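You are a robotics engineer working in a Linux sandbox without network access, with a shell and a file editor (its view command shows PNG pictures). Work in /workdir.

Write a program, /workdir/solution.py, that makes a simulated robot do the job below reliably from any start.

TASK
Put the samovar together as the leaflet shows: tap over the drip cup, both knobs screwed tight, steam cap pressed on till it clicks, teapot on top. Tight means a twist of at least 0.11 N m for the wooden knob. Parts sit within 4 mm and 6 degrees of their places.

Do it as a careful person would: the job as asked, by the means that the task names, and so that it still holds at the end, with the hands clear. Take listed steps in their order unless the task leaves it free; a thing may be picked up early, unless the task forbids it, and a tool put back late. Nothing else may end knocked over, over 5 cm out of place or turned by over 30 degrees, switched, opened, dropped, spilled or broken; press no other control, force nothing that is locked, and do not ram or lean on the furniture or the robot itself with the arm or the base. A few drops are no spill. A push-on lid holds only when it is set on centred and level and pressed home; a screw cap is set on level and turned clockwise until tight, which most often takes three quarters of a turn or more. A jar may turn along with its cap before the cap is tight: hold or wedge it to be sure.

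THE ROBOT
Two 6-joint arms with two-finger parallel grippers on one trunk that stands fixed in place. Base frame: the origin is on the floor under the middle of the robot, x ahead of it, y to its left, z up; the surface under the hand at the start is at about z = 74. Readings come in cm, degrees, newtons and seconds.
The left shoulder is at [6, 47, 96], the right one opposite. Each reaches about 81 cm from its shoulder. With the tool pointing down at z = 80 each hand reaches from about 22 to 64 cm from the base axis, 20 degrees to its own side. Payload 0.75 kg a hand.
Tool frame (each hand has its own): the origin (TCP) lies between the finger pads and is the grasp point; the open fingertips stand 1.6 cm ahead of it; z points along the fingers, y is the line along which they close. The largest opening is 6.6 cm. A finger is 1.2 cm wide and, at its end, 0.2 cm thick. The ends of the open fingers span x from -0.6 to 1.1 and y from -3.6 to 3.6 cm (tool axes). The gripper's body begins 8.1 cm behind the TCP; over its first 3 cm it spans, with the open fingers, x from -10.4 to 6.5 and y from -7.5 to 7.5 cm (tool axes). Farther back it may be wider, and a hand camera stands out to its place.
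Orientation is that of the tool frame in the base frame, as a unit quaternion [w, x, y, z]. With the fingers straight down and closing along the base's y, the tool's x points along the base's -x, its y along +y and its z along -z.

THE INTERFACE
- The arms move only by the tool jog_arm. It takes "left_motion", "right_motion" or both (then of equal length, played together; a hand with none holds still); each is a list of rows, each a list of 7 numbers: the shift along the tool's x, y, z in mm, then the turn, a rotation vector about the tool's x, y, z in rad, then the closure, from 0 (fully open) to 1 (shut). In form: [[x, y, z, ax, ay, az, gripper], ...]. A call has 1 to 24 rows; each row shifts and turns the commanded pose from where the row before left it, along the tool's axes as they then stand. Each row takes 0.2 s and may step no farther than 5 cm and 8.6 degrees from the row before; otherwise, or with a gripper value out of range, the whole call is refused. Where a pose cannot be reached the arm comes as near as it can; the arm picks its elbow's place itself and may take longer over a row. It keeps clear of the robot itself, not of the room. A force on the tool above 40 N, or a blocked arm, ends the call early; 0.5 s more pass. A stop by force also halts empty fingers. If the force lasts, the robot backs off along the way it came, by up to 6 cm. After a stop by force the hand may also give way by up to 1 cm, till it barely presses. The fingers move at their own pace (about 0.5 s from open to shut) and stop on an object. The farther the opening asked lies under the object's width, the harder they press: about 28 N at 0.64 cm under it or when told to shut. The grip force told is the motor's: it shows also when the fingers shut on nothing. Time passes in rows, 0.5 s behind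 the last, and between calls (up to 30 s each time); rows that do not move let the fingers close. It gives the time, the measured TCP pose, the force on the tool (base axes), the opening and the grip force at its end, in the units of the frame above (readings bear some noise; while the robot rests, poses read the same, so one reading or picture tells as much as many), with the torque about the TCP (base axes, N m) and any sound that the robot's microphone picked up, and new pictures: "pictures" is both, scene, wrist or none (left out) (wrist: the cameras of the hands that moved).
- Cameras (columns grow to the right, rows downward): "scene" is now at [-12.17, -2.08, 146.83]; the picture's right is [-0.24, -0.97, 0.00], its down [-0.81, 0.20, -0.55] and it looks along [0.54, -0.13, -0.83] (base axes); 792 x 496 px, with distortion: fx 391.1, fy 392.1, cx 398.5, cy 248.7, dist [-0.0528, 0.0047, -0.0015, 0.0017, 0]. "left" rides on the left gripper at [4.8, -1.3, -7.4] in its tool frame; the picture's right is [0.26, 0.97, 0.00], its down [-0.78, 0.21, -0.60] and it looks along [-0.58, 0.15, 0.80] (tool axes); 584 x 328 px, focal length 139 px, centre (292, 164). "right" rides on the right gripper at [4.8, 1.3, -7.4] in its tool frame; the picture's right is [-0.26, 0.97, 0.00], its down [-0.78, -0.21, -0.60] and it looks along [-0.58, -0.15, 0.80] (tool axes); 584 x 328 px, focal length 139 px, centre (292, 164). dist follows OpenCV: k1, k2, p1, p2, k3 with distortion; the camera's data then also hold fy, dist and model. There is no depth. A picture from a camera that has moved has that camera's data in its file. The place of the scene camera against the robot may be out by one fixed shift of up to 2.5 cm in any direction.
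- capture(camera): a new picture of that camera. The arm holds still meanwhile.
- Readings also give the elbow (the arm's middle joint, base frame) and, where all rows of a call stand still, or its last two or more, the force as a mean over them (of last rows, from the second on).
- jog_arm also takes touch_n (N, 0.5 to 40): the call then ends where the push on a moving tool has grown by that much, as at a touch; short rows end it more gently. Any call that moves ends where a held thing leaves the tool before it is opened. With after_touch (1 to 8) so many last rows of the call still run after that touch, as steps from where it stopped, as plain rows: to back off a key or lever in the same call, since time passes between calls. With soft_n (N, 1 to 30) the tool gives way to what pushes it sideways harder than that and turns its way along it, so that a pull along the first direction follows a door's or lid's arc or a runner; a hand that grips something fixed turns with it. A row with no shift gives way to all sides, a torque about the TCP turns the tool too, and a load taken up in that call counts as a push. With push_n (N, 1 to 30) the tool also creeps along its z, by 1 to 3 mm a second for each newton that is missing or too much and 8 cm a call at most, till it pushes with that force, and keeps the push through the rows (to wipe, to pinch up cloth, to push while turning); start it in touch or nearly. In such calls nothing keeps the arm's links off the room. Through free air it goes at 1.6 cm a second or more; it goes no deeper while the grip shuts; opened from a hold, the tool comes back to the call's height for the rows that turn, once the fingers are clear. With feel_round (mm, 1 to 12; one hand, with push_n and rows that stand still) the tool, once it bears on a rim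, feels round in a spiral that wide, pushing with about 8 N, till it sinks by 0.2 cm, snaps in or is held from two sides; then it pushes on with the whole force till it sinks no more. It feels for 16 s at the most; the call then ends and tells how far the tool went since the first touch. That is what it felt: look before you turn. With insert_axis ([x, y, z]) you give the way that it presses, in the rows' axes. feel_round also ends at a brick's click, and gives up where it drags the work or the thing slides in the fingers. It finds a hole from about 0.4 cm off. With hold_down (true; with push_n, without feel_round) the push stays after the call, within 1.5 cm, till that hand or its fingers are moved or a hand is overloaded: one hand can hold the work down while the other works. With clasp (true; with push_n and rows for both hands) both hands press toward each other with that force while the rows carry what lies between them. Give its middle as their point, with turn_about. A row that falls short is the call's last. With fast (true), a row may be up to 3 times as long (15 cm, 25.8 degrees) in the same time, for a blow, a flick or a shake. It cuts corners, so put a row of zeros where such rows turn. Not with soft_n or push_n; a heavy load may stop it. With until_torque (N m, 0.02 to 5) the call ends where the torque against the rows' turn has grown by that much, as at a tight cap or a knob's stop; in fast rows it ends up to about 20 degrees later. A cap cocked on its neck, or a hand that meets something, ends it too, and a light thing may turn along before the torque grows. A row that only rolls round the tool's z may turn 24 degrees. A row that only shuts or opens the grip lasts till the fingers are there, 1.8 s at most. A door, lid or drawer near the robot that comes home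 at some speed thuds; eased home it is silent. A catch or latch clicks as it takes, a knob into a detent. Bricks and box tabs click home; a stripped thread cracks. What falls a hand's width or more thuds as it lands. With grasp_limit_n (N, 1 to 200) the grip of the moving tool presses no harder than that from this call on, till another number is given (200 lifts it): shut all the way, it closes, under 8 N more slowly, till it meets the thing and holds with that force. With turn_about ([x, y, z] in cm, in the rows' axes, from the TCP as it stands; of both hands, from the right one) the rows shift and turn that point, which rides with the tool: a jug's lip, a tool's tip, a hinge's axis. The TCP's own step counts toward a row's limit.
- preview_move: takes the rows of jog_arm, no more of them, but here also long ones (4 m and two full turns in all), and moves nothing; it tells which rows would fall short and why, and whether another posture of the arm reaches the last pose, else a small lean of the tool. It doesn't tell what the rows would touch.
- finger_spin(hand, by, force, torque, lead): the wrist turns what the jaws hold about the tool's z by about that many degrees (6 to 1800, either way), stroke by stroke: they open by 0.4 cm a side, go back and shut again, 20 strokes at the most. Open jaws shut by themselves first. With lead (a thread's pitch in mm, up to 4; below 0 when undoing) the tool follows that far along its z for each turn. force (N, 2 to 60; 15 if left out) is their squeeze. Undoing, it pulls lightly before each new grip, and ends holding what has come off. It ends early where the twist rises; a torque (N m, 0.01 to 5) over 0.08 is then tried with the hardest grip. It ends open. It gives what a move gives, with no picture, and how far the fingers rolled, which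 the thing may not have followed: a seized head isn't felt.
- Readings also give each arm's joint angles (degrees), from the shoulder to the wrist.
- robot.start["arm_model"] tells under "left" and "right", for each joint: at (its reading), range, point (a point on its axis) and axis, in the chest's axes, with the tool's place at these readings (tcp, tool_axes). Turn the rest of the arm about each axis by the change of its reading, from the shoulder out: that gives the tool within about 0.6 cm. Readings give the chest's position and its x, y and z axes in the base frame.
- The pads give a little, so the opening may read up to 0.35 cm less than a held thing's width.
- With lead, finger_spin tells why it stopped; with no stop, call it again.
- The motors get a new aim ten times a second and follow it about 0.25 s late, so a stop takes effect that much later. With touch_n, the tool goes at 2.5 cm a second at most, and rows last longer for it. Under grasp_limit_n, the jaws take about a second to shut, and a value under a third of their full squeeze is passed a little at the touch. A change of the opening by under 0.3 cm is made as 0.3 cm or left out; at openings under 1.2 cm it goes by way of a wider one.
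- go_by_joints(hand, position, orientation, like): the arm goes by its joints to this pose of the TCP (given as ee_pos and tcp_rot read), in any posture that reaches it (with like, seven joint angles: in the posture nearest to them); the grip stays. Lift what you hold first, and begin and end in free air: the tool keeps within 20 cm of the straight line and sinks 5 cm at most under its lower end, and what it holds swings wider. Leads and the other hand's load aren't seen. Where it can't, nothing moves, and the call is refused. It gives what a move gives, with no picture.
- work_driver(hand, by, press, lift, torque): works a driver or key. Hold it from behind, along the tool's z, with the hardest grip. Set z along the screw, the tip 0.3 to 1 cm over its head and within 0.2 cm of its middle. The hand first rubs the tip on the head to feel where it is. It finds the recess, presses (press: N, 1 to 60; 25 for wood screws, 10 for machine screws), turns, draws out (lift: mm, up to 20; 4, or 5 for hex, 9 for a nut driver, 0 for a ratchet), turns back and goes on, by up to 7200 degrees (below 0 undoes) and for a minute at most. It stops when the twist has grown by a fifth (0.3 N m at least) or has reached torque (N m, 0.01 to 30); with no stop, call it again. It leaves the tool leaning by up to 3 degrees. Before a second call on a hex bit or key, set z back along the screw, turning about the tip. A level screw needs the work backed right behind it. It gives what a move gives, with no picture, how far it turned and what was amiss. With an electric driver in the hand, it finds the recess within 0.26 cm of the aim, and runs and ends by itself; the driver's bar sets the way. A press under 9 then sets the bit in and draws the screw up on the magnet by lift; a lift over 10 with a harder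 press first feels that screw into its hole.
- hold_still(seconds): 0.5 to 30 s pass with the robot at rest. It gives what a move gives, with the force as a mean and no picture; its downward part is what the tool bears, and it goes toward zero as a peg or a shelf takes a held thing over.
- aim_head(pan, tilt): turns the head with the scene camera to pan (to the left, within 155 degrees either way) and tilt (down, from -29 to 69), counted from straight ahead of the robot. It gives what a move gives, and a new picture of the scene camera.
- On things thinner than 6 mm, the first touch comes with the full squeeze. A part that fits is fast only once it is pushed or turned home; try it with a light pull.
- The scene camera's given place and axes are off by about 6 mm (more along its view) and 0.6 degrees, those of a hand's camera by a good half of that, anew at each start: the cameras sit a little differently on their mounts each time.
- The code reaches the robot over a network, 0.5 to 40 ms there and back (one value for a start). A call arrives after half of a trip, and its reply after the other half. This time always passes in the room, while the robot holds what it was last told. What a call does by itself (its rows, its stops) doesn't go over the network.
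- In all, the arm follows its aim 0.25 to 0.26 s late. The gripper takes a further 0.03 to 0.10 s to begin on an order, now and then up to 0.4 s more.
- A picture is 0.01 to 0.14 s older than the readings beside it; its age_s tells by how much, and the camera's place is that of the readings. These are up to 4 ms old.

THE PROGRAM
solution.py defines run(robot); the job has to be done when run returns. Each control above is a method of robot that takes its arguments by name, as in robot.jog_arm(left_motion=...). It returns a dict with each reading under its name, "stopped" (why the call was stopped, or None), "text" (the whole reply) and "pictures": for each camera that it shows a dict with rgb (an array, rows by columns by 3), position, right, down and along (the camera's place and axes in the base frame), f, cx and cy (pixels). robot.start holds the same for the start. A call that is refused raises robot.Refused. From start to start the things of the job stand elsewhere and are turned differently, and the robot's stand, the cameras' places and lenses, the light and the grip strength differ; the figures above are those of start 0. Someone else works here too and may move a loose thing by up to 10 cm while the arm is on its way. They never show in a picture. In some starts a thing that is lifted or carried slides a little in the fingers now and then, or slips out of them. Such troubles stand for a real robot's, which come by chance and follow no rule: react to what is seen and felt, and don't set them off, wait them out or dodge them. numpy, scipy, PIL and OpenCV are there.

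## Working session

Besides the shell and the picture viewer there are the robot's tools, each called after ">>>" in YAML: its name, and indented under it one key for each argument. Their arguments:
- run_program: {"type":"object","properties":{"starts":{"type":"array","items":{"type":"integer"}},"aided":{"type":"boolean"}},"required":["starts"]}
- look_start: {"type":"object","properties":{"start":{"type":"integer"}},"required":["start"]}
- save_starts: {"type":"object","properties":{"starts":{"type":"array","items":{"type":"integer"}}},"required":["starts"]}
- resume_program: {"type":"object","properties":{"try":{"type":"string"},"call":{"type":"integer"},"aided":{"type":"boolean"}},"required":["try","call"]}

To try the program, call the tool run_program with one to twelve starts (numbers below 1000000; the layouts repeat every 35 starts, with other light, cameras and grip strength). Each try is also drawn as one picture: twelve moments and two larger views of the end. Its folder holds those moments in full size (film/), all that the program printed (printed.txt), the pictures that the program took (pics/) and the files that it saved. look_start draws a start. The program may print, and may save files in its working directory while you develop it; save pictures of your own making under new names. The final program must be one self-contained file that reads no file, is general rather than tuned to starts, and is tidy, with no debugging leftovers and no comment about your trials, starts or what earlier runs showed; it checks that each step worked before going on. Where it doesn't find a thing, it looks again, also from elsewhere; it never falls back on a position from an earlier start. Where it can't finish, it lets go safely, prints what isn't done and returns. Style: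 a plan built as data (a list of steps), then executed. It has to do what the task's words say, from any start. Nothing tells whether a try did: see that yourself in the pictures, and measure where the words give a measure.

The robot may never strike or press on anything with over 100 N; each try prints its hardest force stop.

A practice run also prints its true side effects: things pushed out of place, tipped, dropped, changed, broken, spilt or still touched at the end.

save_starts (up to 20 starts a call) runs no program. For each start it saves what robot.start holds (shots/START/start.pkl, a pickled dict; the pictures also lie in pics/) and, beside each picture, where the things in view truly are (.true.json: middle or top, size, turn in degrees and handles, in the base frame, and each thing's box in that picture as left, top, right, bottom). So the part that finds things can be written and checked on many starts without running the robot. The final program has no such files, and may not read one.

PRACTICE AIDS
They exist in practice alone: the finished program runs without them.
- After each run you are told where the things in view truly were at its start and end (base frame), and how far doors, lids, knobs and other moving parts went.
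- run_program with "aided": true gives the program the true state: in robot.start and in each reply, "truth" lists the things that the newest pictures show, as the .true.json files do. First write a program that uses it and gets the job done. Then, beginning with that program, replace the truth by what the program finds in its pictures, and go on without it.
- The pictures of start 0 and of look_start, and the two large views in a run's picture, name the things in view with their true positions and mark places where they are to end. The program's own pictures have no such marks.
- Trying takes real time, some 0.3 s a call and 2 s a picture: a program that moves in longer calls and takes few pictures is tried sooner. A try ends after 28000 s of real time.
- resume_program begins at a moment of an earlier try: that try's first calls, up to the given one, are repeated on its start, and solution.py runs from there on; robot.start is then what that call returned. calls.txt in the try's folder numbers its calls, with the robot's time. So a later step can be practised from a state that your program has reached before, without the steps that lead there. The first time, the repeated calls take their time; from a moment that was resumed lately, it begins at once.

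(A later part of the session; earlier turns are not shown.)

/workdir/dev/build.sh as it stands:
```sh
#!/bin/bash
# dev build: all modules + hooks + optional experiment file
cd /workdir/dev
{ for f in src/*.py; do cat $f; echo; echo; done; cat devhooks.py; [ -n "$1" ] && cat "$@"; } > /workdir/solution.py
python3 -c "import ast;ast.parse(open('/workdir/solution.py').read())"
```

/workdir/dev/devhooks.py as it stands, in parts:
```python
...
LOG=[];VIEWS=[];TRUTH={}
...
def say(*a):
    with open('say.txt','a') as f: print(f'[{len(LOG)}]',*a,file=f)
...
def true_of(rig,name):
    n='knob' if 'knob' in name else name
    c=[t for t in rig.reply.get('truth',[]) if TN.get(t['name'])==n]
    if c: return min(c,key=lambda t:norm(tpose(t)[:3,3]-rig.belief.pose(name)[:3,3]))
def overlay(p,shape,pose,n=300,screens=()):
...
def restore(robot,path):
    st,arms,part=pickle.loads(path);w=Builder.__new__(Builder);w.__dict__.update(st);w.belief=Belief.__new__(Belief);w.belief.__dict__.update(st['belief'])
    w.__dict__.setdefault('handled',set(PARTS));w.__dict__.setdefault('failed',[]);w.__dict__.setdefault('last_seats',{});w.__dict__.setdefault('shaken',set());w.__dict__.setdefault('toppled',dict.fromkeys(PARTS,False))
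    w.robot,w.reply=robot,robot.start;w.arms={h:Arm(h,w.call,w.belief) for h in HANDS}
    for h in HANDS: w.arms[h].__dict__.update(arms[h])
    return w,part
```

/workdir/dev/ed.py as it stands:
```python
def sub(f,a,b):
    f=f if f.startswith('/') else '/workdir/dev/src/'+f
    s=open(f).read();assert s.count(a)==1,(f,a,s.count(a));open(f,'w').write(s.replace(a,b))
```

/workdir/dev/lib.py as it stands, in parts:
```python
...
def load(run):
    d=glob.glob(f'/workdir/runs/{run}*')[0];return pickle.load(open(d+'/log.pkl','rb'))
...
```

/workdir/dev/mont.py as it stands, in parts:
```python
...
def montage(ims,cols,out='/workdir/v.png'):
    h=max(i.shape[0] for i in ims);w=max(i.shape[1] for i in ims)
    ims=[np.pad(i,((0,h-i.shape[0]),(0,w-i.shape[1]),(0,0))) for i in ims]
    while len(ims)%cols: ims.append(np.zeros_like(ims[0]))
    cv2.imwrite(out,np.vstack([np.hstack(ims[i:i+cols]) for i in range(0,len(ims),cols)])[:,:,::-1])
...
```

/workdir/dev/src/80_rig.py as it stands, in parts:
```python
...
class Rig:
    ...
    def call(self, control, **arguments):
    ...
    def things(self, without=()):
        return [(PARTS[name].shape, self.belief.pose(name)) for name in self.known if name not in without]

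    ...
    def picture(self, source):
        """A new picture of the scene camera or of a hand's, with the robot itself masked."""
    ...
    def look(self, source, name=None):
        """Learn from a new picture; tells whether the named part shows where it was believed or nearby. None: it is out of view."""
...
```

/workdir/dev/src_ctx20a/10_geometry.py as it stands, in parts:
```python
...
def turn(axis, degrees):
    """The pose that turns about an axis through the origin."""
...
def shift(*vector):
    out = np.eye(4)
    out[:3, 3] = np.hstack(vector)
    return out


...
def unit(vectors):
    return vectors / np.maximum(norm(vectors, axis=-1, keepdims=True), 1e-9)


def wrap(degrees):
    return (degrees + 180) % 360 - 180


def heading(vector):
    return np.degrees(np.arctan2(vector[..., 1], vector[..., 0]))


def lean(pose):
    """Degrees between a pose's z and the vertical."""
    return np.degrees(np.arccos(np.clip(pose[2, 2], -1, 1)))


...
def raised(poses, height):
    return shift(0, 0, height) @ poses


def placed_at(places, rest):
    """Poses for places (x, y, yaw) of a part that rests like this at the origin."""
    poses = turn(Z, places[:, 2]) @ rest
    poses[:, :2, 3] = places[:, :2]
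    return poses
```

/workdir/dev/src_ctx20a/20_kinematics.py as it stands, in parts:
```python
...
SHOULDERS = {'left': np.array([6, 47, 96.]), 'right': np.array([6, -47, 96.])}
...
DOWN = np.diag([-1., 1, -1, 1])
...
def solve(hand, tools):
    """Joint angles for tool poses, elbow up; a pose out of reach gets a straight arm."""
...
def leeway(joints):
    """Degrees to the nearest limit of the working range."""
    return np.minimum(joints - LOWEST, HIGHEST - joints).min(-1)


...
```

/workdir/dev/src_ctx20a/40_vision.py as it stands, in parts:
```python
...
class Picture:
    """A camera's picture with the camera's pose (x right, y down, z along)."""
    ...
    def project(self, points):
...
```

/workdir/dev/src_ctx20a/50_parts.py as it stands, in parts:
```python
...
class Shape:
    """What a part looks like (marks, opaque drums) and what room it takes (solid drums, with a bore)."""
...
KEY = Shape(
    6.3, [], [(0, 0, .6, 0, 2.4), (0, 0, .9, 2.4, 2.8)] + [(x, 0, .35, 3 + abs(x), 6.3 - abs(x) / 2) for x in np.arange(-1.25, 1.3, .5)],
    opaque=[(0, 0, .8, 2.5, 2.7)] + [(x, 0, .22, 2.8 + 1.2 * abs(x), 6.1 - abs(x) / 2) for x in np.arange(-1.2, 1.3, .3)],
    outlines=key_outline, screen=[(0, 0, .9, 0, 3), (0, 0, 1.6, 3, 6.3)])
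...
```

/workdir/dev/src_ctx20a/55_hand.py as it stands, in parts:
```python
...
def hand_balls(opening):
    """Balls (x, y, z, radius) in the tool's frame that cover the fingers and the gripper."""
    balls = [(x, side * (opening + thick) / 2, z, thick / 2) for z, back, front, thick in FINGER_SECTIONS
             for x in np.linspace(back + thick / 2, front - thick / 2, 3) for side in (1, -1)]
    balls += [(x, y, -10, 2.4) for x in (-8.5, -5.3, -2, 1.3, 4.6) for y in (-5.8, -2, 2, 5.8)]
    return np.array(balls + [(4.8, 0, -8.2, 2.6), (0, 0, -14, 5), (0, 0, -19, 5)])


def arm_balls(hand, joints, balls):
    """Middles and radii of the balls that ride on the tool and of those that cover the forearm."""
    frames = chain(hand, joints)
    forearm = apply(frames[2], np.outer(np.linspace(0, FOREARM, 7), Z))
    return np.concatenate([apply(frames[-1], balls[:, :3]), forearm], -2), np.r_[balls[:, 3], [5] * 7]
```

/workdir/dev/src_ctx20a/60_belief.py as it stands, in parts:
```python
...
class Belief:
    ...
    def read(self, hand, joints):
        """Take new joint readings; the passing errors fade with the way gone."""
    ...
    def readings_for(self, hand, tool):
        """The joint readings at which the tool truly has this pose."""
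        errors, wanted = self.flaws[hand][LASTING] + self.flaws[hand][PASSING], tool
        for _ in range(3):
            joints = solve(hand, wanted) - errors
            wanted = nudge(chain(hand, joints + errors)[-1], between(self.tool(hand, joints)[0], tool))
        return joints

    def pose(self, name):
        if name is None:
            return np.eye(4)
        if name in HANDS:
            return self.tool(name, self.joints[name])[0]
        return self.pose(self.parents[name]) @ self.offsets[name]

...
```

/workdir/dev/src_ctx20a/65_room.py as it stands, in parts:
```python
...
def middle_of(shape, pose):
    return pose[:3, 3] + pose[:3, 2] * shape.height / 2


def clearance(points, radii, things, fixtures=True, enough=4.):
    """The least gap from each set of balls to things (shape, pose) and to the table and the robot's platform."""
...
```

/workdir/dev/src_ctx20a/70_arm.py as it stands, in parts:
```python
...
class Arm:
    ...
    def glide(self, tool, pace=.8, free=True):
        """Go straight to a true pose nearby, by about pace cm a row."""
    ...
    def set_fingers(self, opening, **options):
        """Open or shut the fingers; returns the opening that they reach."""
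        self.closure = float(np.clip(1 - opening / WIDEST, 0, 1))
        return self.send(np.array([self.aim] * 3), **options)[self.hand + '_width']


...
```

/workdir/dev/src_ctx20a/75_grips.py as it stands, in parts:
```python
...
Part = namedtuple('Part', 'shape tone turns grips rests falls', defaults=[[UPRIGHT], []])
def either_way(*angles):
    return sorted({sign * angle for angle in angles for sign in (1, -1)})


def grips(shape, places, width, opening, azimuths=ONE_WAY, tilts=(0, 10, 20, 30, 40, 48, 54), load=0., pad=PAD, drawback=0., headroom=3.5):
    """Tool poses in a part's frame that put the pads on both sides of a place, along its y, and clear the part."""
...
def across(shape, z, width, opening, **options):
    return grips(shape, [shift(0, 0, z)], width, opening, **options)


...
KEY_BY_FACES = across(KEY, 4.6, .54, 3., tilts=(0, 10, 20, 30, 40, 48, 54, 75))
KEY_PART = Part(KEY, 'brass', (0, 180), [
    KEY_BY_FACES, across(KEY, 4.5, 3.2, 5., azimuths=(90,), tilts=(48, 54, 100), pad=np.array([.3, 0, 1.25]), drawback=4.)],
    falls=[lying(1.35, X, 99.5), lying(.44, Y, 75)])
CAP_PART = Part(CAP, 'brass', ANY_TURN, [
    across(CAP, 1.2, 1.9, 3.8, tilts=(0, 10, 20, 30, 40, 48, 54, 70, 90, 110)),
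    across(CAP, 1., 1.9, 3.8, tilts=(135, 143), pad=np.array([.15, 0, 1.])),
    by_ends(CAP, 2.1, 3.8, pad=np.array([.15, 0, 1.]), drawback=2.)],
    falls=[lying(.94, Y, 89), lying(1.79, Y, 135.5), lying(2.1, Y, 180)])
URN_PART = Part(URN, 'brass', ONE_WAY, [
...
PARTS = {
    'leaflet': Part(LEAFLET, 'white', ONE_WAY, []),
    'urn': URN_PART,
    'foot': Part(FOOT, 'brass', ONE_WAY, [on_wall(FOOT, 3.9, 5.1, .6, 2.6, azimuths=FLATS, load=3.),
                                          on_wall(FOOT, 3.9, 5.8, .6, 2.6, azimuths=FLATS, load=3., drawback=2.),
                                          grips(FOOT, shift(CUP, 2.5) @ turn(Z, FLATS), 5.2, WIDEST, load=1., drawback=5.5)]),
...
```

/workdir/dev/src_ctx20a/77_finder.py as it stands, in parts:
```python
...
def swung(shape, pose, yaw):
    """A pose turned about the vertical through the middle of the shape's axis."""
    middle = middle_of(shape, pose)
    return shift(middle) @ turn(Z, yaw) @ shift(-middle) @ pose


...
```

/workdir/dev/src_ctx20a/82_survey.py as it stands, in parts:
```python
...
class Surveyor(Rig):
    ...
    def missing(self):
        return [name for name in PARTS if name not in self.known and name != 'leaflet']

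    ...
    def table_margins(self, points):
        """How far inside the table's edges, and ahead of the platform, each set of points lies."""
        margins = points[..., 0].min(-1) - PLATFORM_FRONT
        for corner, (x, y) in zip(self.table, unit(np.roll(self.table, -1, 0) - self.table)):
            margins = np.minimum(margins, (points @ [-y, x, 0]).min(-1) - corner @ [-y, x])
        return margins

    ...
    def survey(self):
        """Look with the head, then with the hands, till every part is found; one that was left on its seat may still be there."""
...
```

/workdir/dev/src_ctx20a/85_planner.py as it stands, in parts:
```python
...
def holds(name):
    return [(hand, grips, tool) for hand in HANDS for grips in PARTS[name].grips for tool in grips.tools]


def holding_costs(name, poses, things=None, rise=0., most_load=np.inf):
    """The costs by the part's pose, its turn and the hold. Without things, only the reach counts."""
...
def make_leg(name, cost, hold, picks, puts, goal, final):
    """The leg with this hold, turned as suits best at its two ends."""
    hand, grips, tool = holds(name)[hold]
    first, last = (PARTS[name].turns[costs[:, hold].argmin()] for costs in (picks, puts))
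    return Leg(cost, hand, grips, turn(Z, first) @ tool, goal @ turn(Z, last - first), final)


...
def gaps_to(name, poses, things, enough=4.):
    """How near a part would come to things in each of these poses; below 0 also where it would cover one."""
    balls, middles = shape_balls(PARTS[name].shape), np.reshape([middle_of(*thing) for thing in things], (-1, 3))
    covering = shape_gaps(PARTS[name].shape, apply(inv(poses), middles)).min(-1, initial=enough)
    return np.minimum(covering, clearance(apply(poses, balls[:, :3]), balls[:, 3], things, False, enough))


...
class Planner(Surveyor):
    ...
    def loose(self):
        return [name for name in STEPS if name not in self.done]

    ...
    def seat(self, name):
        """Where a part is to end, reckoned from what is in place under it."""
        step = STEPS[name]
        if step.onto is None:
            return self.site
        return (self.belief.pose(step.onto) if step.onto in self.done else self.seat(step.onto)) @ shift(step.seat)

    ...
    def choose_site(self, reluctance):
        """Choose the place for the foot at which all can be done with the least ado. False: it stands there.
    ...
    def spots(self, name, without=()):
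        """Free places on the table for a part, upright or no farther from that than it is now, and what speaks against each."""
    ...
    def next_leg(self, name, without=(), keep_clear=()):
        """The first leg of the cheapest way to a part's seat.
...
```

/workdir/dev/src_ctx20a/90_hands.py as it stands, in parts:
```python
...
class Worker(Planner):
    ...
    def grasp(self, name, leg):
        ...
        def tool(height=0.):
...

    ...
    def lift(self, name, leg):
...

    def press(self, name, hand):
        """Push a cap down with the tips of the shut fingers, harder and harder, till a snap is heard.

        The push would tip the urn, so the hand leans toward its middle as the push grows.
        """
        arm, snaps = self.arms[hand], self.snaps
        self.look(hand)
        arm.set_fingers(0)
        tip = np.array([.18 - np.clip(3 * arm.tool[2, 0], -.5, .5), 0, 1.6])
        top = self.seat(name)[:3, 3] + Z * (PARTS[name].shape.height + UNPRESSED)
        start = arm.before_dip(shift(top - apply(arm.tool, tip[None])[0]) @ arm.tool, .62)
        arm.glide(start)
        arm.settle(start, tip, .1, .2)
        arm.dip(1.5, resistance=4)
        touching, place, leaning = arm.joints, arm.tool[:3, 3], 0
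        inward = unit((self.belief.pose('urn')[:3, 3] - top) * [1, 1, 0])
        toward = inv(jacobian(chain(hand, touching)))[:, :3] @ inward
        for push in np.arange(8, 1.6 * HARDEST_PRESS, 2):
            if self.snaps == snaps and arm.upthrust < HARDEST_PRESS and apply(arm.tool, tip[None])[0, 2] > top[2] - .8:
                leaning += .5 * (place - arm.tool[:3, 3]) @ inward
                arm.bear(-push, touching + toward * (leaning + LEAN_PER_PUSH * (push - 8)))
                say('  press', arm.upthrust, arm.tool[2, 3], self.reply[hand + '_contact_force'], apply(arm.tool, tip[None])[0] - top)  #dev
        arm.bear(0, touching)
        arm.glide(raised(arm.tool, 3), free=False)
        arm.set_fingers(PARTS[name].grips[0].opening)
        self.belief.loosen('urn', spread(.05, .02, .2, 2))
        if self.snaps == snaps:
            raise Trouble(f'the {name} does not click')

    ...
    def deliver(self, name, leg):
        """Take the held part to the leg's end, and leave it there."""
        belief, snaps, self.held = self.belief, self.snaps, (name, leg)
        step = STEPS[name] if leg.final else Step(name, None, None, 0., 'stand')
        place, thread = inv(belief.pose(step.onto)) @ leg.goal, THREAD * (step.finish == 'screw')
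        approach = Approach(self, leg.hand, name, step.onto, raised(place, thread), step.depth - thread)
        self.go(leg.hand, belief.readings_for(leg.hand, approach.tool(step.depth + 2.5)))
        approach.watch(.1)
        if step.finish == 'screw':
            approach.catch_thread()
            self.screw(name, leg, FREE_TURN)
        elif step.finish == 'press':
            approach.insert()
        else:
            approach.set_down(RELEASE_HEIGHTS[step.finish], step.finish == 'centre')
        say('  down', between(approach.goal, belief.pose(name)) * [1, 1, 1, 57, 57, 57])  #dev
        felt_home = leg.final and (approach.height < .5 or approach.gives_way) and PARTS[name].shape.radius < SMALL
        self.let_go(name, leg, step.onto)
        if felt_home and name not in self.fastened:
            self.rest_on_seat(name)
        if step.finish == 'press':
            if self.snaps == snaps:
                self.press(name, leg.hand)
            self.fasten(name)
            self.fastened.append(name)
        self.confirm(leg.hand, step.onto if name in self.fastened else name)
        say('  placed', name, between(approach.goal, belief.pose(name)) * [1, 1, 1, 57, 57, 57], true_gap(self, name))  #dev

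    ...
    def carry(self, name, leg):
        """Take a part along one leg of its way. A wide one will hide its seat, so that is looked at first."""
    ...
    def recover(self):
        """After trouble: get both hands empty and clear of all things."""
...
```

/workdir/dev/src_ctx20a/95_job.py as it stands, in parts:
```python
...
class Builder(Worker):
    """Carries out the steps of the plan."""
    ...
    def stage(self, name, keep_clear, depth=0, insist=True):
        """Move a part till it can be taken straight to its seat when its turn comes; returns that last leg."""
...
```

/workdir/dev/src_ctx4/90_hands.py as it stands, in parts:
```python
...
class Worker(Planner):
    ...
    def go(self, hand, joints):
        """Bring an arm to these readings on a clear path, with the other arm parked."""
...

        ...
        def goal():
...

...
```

```bash
cd /workdir/dev; cat > tr4.py <<'E'
exec(open('lib.py').read())
class R: start={}
name=sys.argv[1]
def variants():
    P=PARTS[name]
    yield 'now',P,(0,)
    if name=='tap key':
        g=across(KEY, 1.6, 1.2, 3.6, azimuths=(90,), tilts=(48, 60, 80, 100, 120, 140, 152), pad=np.array([.3, 0, 1.05]), drawback=4.)
        Q=P._replace(grips=P.grips+[g])
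        yield 'shaft',Q,(0,)
        yield 'skew25',Q,(0,25,-25)
        yield 'skew45',Q,(0,22,-22,45,-45)
        yield 'skew60',Q,(0,20,-20,40,-40,60,-60)
    else:
        yield 'skew25',P,(0,25,-25)
        yield 'skew45',P,(0,22,-22,45,-45)
V=list(variants());rng=np.random.default_rng(1);res=[]
for d in sorted(glob.glob('/workdir/runs/065_start*')):
    for ck in sorted(glob.glob(d+'/ck*.pkl'),key=lambda f:int(f.split('ck')[-1][:-4])):
        w,part=restore(R,open(ck,'rb').read())
        if part==name: break
    else: continue
    U=w.belief.pose('urn');A=w.belief.pose(name)[:2,3];B=w.seat(name)[:2,3];th=w.things([name])
    rests=[r for r in PARTS[name].rests+PARTS[name].falls if lean(r)>45]
    n=0
    while n<40:
        c=A+(B-A)*rng.uniform(0,1.)+rng.normal(0,5,2);rest=rests[0]
        P=placed_at(np.array([[*c,rng.uniform(0,360)]]),rest)[0]
        if gaps_to(name,P[None],th)[0]<0 or w.table_margins(P[None,:3,3])<1: continue
        n+=1;row=[norm(middle_of(PARTS[name].shape,P)[:2]-U[:2,3]),middle_of(PARTS[name].shape,P)[0]]
        for lab,pp,sk in V:
            PARTS[name]=pp;row.append(np.isfinite(holding_costs(name,np.array([swung(pp.shape,P,s) for s in sk]),w.things(w.loose())).min()))
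        res.append(row)
res=np.array(res)
print([(l,[len(g.tools) for g in p.grips]) for l,p,_ in V])
for a,b in ((0,10),(10,13),(13,16),(16,20),(20,25),(25,99)):
    m=(res[:,0]>a)&(res[:,0]<=b);print(a,b,m.sum(),res[m,2:].mean(0).round(2))
print('all',res[:,2:].mean(0).round(2),'near platform',(res[:,1]<27).sum(),res[res[:,1]<27,2:].mean(0).round(2))
E
for n in "tap key" "first knob" "steam cap"; do python3 tr4.py "$n"; done; grep -n -A12 "^def key_outline" src/50_parts.py
```

```text
[('now', [15, 6]), ('shaft', [15, 6, 14]), ('skew25', [15, 6, 14]), ('skew45', [15, 6, 14]), ('skew60', [15, 6, 14])]
0 10 7 [0.   0.14 0.14 0.14 0.43]
10 13 50 [0.02 0.06 0.16 0.3  0.36]
13 16 72 [0.12 0.25 0.47 0.65 0.72]
16 20 76 [0.16 0.42 0.71 0.79 0.91]
20 25 102 [0.49 0.64 0.83 0.93 0.99]
25 99 173 [0.72 0.88 0.97 0.99 0.99]
all [0.41 0.57 0.73 0.81 0.86] near platform 103 [0.03 0.24 0.5  0.62 0.74]
[('now', [21, 2]), ('skew25', [21, 2]), ('skew45', [21, 2])]
0 10 9 [0.   0.   0.11]
10 13 38 [0.26 0.39 0.39]
13 16 42 [0.79 0.95 0.95]
16 20 58 [0.98 1.   1.  ]
20 25 72 [1. 1. 1.]
25 99 181 [1. 1. 1.]
all [0.88 0.92 0.92] near platform 0 [nan nan nan]
[('now', [19, 4, 2]), ('skew25', [19, 4, 2]), ('skew45', [19, 4, 2])]
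0 10 45 [0.   0.07 0.09]
10 13 99 [0.16 0.31 0.34]
13 16 76 [0.51 0.72 0.82]
16 20 65 [0.88 0.92 0.94]
20 25 50 [0.94 0.98 0.98]
25 99 65 [1. 1. 1.]
all [0.56 0.66 0.69] near platform 21 [0.38 0.48 0.48]
39:def key_outline(eye):
40-    bow = [(.8, 3.05), (1.6, 4.33), (1.46, 5.64), (0, 6.3)]
41-    rows = [outline([(.45, 0), (.6, 2.4), (.9, 2.45), (.9, 2.75)], WARM, eye)]
42-    for side, face, ((x0, z0), (x1, z1)) in itertools.product((1, -1), (Y, -Y), zip(bow, bow[1:])):
43-        start, end = np.array([side * x0, 0, z0]) + .27 * face, np.array([side * x1, 0, z1]) + .27 * face
44-        rim = unit(np.array([side * (z1 - z0), 0, x0 - x1]))
45-        if (eye - start) @ rim * ((eye - start) @ face) < 0:
46-            rows.append(line(start, end, rim + face, WARM, pitch=.25))
47-    return rows
48-
49-
50-def knob_outline(eye):
51-    rows = outline([(1., 0), (1., 1.15), (1.22, 1.6), (1.23, 3.02), (.66, 3.55)], BROWN, eye)/workdir/dev/tr4.py:38: RuntimeWarning: Mean of empty slice.
  print('all',res[:,2:].mean(0).round(2),'near platform',(res[:,1]<27).sum(),res[res[:,1]<27,2:].mean(0).round(2))
numpy/_core/_methods.py:136: RuntimeWarning: invalid value encountered in divide
  ret = um.true_divide(
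```

```bash
cd /workdir/dev; cat > tr5.py <<'E'
exec(open('lib.py').read())
ims=[]
for run,calls in (('065_start325',(99,105,108)),('065_start321',(50,52)),('065_start320',(397,399,407))):
    L,V=load(run)
    for i in calls:
        r=L[i-1][2];h=list(r['pictures'])[0];t=[t for t in r['truth'] if t['name']=='tap key'][0]
        cp=[v[3] for v in V if v[0]==i][-1];p=Picture(r['pictures'][h],cp.copy())
        ims.append(overlay(p,Shape(6.3,[],[(0,0,1.6,0,6.3)]),shift(t['centre'])@shift(0,0,-3.8)) if 0 else None)
        c=np.array(t['centre']);o=cp[:3,3];z=unit(c-o);x=unit(np.cross(cp[:3,1],z));y=np.cross(z,x);u=np.linspace(-5,5,300);U,W=np.meshgrid(u,u)
        im=cv2.remap(p.rgb,p.project(c+U[...,None]*x+W[...,None]*y).astype(np.float32),None,cv2.INTER_CUBIC);ims[-1]=np.clip(255*(np.maximum(im,0)/255)**.75,0,255).astype(np.uint8)
montage(ims,4)
E
python3 tr5.py; cat mont.py; ls ../runs/*start295* -d
```

```text
import pickle,sys,cv2,numpy as np
def montage(ims,cols,out='/workdir/v.png'):
    h=max(i.shape[0] for i in ims);w=max(i.shape[1] for i in ims)
    ims=[np.pad(i,((0,h-i.shape[0]),(0,w-i.shape[1]),(0,0))) for i in ims]
    while len(ims)%cols: ims.append(np.zeros_like(ims[0]))
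    cv2.imwrite(out,np.vstack([np.hstack(ims[i:i+cols]) for i in range(0,len(ims),cols)])[:,:,::-1])
def recam(pic,c,half,n=400,gain=1.0):
    "virtual pinhole view aimed at c, +-half cm wide, z up"
    o=np.array(pic['position']);Rc=np.array([pic['right'],pic['down'],pic['along']])
    z=c-o;d=np.linalg.norm(z);z=z/d
    up=np.array([0,0,1.])-0.3*Rc[1]*-1
    x=np.cross(z,up);x/=np.linalg.norm(x);y=np.cross(z,x)
    u=np.linspace(-half,half,n);U,V=np.meshgrid(u,u)
    P=(z*d+U[...,None]*x+V[...,None]*y)@Rc.T
    mx=(pic['f']*P[...,0]/P[...,2]+pic['cx']).astype(np.float32);my=(pic['f']*P[...,1]/P[...,2]+pic['cy']).astype(np.float32)
    im=cv2.remap(pic['rgb'],mx,my,cv2.INTER_CUBIC)
    return np.clip(255*(im/255.)**(1/gain),0,255).astype(np.uint8)
../runs/062_start295
```

View /workdir/v.png

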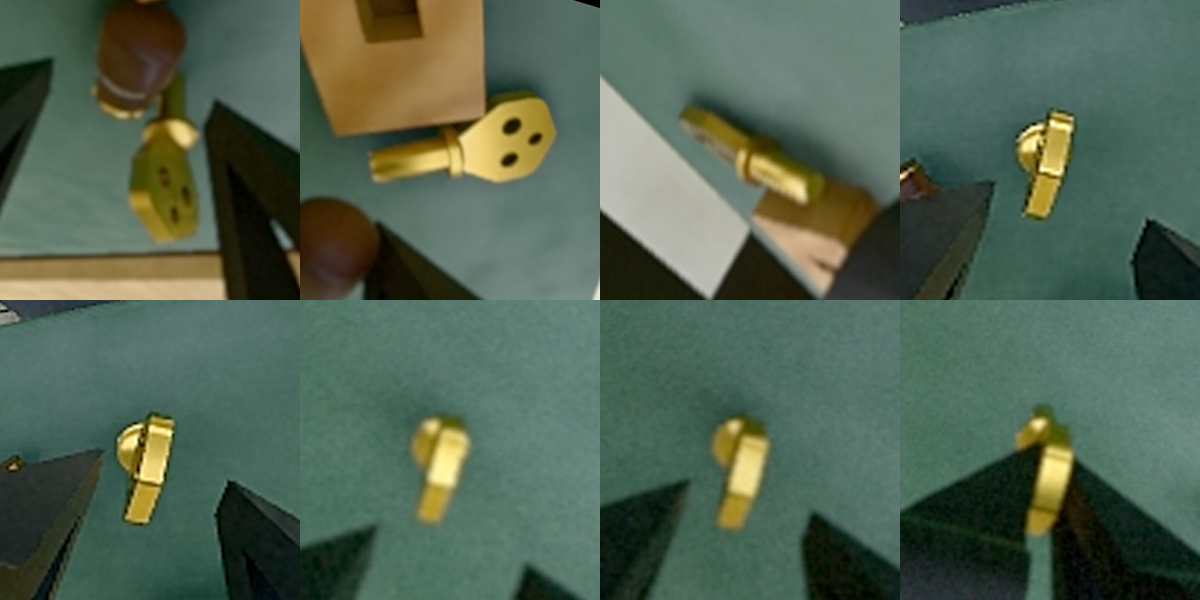

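```bash
cd /workdir/dev; python3 - <<'E'
s=open('tr4.py').read()
a=s.index("        g=across(KEY");b=s.index("    else:\n        yield 'skew25'")
s=s[:a]+'''        pad=np.array([.3, 0, 1.25])
        def bow(skews,tilts): return grips(KEY,[shift(0,0,4.7)@turn(Y,sag)@turn(X,skew) for sag in (9.5,-9.5) for skew in skews],3.3,5.,azimuths=(90,),tilts=tilts,pad=pad,drawback=5.)
        g=across(KEY, 1.4, 1.1, 3., azimuths=(90,), tilts=(100, 120, 140, 152), pad=np.array([.3, 0, 1.0]), drawback=4.)
        yield 'bow',P._replace(grips=P.grips+[bow((0,32,-32),(38,62,90,115,135))]),(0,)
        yield 'bow+',P._replace(grips=P.grips+[bow((0,32,-32),(38,50,62,75,90,105,120,135,142))]),(0,)
        yield 'bow+shaft',P._replace(grips=P.grips+[bow((0,32,-32),(38,62,90,115,135)),g]),(0,)
'''+s[b:]
open('tr4.py','w').write(s)
E
python3 tr4.py "tap key"
```

```text
[('now', [15, 6]), ('bow', [15, 6, 60]), ('bow+', [15, 6, 106]), ('bow+shaft', [15, 6, 60, 8])]
0 10 7 [0.   0.   0.   0.14]
10 13 50 [0.02 0.06 0.1  0.12]
13 16 72 [0.12 0.36 0.43 0.43]
16 20 76 [0.16 0.57 0.64 0.61]
20 25 102 [0.49 0.84 0.89 0.86]
25 99 173 [0.72 0.86 0.89 0.93]
all [0.41 0.64 0.69 0.69] near platform 103 [0.03 0.28 0.39 0.41]
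```

```bash
cd /workdir/dev; cat > e_.py <<'E'
from ed import sub
sub('75_grips.py','''KEY_PART = Part(KEY, 'brass', (0, 180), [
    KEY_BY_FACES, across(KEY, 4.5, 3.2, 5., azimuths=(90,), tilts=(48, 54, 100), pad=np.array([.3, 0, 1.25]), drawback=4.)],
    falls=''','''BY_TIPS = dict(azimuths=(90,), pad=np.array([.3, 0, 1.25]))
SLANTED_EDGES = [shift(0, 0, 4.7) @ turn(Y, sag) @ turn(X, slant) for sag in either_way(9.5) for slant in either_way(32)]
KEY_PART = Part(KEY, 'brass', (0, 180), [
    KEY_BY_FACES, across(KEY, 4.5, 3.2, 5., tilts=(48, 54, 70, 85, 100, 120), drawback=4., **BY_TIPS),
    grips(KEY, SLANTED_EDGES, 3.3, 5., tilts=(38, 55, 72, 90, 110, 132), drawback=5.5, **BY_TIPS),
    across(KEY, 1.4, 1.1, 3., azimuths=(90,), tilts=(100, 120, 140, 152), pad=np.array([.3, 0, 1.]), drawback=5.5, headroom=.5)],
    falls=''')
sub('90_hands.py','''    def press(self, name, hand):
        """Push a cap down with the tips of the shut fingers, harder and harder, till a snap is heard.

        The push would tip the urn, so the hand leans toward its middle as the push grows.
        """
        arm, snaps = self.arms[hand], self.snaps
''','''    def straighten(self, name, leg):
        """Slanted fingers would slide off a cap, so bring the hand over it that can stand steepest there; returns that hand."""
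        costs = holding_costs(name, self.seat(name)[None], self.things([name]))[0]
        costs[:, [tool[2, 2] > -.8 for _, _, tool in holds(name)]] = np.inf
        if leg.grip[2, 2] > -.8 and np.isfinite(costs.min()):
            leg = make_leg(name, costs.min(), costs.min(0).argmin(), costs, costs, self.seat(name), True)
            self.arms[leg.hand].set_fingers(leg.grips.opening)
            self.go(leg.hand, self.belief.readings_for(leg.hand, raised(leg.goal @ leg.grip, leg.grips.rise + 1.5)))
            self.look(leg.hand)
            self.arms[leg.hand].glide(raised(self.seat(name) @ leg.grip, leg.grips.rise))
        return leg.hand

    def press(self, name, hand):
        """Push a cap down with the tips of the shut fingers, harder and harder, till a snap is heard.

        The push would tip the urn, so the hand leans toward its middle as the push grows.
        """
        arm, snaps = self.arms[hand], self.snaps
''')
sub('90_hands.py','''                self.press(name, leg.hand)
''','''                leg = leg._replace(hand=self.straighten(name, leg))
                self.press(name, leg.hand)
''')
E
python3 e_.py; cat drop.py main.py; python3 - <<'E'
exec(open('lib.py').read())
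import time
class R: start={}
w,part=restore(R,open('../runs/065_start320/ck422.pkl','rb').read())
name='tap key'
for k in range(4):
    t=time.time();leg=w.next_leg(name)
    print(round(leg.cost,1),leg.hand,leg.final,leg.grips and leg.grips.width,round(180-lean(w.belief.pose(name)@leg.grip)),leg.goal[:3,3].round(),round(lean(leg.goal)),round(time.time()-t,1))
    if leg.final: break
    w.belief.offsets[name]=leg.goal
print([(len(g.tools),g.rise) for g in KEY_PART.grips])
E
```

```text
_whole=_run
def _run(robot):
    if not any(t['name']=='samovar foot' and round(t['centre'][0],1) in (42.0,49.0) and round(t['centre'][1],1) in (8.9,10.6) for t in robot.start['truth']): return _whole(robot)
    w=Builder(robot);w.wake();w.survey();w.choose_site(5);RNG=np.random.default_rng(int(robot.start['left_ee_pos'][0]*100))
    name='steam cap'
    for k in range(5):
        for tries in range(5):
            try:
                w.recover()
                if w.missing(): w.survey()
                leg=w.stage(name,[]);w.grasp(name,leg);w.lift(name,leg);arm=w.arms[leg.hand]
                t=true_of(w,name);print('IN HAND',len(LOG),t and t['tilt'],round(lean(w.belief.pose(name))))
                w.go(leg.hand,w.belief.readings_for(leg.hand,raised(leg.goal,STEPS[name].depth+2.5)@inv(w.belief.offsets[name])))
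                w.look(leg.hand);t=true_of(w,name);print('AT SEAT',len(LOG),t and t['tilt'])
                if k==4: return
                S,c=w.spots(name);c=c+norm(S[:,:2,3]-[44,np.sign(SHOULDERS[leg.hand][1])*25],axis=1)/8;G=shift(S[c.argmin()][:2,3],RNG.uniform(86,92))
                T=[G@turn(Z,z)@turn(Y,a)@DOWN for z in range(0,360,45) for a in (-60,-30,0,30,60)];T=[t for t in T if leeway(solve(leg.hand,t))>5 and lean(t@inv(leg.grip))>55 and clearance(*arm_balls(leg.hand,solve(leg.hand,t),hand_balls(5)),w.things([name]))>2]
                w.go(leg.hand,w.belief.readings_for(leg.hand,T[RNG.integers(len(T))]))
                arm.set_fingers(5);w.call('hold_still',seconds=2);w.held=None
                w.picture('scene');t=true_of(w,name);print(' fell',t and (t['centre'],t['tilt']))
                break
            except Trouble as e:
                say('TROUBLE',e);print(len(LOG),e)
                if 'not in sight' in str(e): return
        else: return
_run=run
def run(robot):
    try:
        if globals().get('CK'):
            w,part=restore(robot,CK)
            for step in PLAN[list(STEPS).index(part):list(STEPS).index(globals().get('LAST','teapot lid'))+1]:
                if not w.attempt(step): break
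            w.withdraw()
        else:
            if globals().get('LAST'): del PLAN[list(STEPS).index(LAST)+1:]
            _run(robot)
    except Exception as e:
        say(traceback.format_exc());print('ERR',repr(e))
    dump()
28.5 left False 3.3 20 [50. 51. 75.] 100 0.3
10.8 left True 3.2 52 [25. -1. 83.] 0 0.1
[(15, np.float64(5.2)), (12, np.float64(5.3)), (48, np.float64(5.1)), (8, np.float64(5.4))]
```

```bash
cd /workdir/dev; python3 - <<'E'
import pickle,glob,json
for s in (18,19,20):
    d=json.load(open(glob.glob(f'/workdir/shots/{s}/pics/*scene*.true.json')[0]))
    print(s,[t['centre'] for t in (d if isinstance(d,list) else d['things']) if t['name'] in('samovar foot','tap key')])
E
grep -h "LEG steam cap.*True.*tilt [45]" ../runs/06*/say.txt -l | sed 's/.*start//; s/.say.txt//' | awk '{printf "%s(%d) ",$1,$1%35}'
```

```text
18 [[43.6, -3.2, 77.1], [21.6, 12.3, 77.1]]
19 [[53.3, 12.2, 77.1], [35.1, 30.1, 77.1]]
20 [[54.3, -2.2, 77.1], [54.4, 44.3, 77.1]]
267(22) 293(13) 301(21) 302(22) 310(30) 315(0) 328(13) 331(16) 
```

```bash
cd /workdir/dev; cat > keydrop.py <<'E'
_whole=_run
def _run(robot):
    if not any(t['name']=='samovar foot' and round(t['centre'][0],1) in (53.3,54.3) and round(t['centre'][1],1) in (12.2,-2.2) for t in robot.start['truth']): return _whole(robot)
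    w=Builder(robot);w.survey();w.choose_site(5);RNG=np.random.default_rng(int(robot.start['left_ee_pos'][0]*100))
    name='tap key'
    for k in range(5):
        for tries in range(5):
            try:
                w.recover()
                if w.missing(): w.survey()
                if 90<lean(w.belief.pose(name)) and not tries:
                  for fam in (2,3,2)[:2+k%2]:
                    hs=holds(name);P=w.belief.pose(name);th=w.things([name])
                    picks=holding_costs(name,P[None],th)[0];S,c=w.spots(name);m=np.array([abs(lean(s)-99.5)<2 for s in S]);S,c=S[m][:60],c[m][:60]
                    puts=holding_costs(name,S,th)+c[:,None,None]
                    tot=picks.min(0)+puts.min(1)+np.array([0 if g is KEY_PART.grips[fam] else np.inf for _,g,_ in hs])+RNG.uniform(0,6,len(hs))
                    if np.isinf(tot.min()): print('none',fam);continue
                    row,hold=np.unravel_index(tot.argmin(),tot.shape)
                    leg=make_leg(name,tot.min(),hold,picks,puts[row],S[row],False);w.carry(name,leg)
                    t=true_of(w,name);print('RELAY',fam,len(LOG),'tilt',round(180-lean(P@leg.grip)),round(lean(leg.grip)),'->',t and (t['tilt'],(t['centre']-middle_of(KEY,leg.goal)).round(1)),round(wrap(heading(w.belief.pose(name)[:3,2])-heading(leg.goal[:3,2]))))
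                leg=w.stage(name,[]);w.grasp(name,leg);w.lift(name,leg);arm=w.arms[leg.hand]
                t=true_of(w,name);print('IN HAND',len(LOG),t and t['tilt'],round(lean(w.belief.pose(name))))
                if k==4: return
                S,c=w.spots(name);c=c+norm(S[:,:2,3]-[44,np.sign(SHOULDERS[leg.hand][1])*25],axis=1)/8;G=shift(S[c.argmin()][:2,3],RNG.uniform(84,88))
                T=[G@turn(Z,z)@turn(Y,a)@DOWN for z in range(0,360,45) for a in (-60,-30,0,30,60)];T=[t for t in T if leeway(solve(leg.hand,t))>5 and lean(t@inv(leg.grip))>45 and clearance(*arm_balls(leg.hand,solve(leg.hand,t),hand_balls(5)),w.things([name]))>2]
                w.go(leg.hand,w.belief.readings_for(leg.hand,T[RNG.integers(len(T))]))
                arm.set_fingers(5);w.call('hold_still',seconds=2);w.held=None
                w.picture('scene');t=true_of(w,name);print(' fell',t and (t['centre'],t['tilt']))
                break
            except Trouble as e:
                say('TROUBLE',e);print(len(LOG),e)
                if 'not in sight' in str(e) and tries>2: return
        else: return
E
./build.sh main.py keydrop.py
```

```text
(no output)
```

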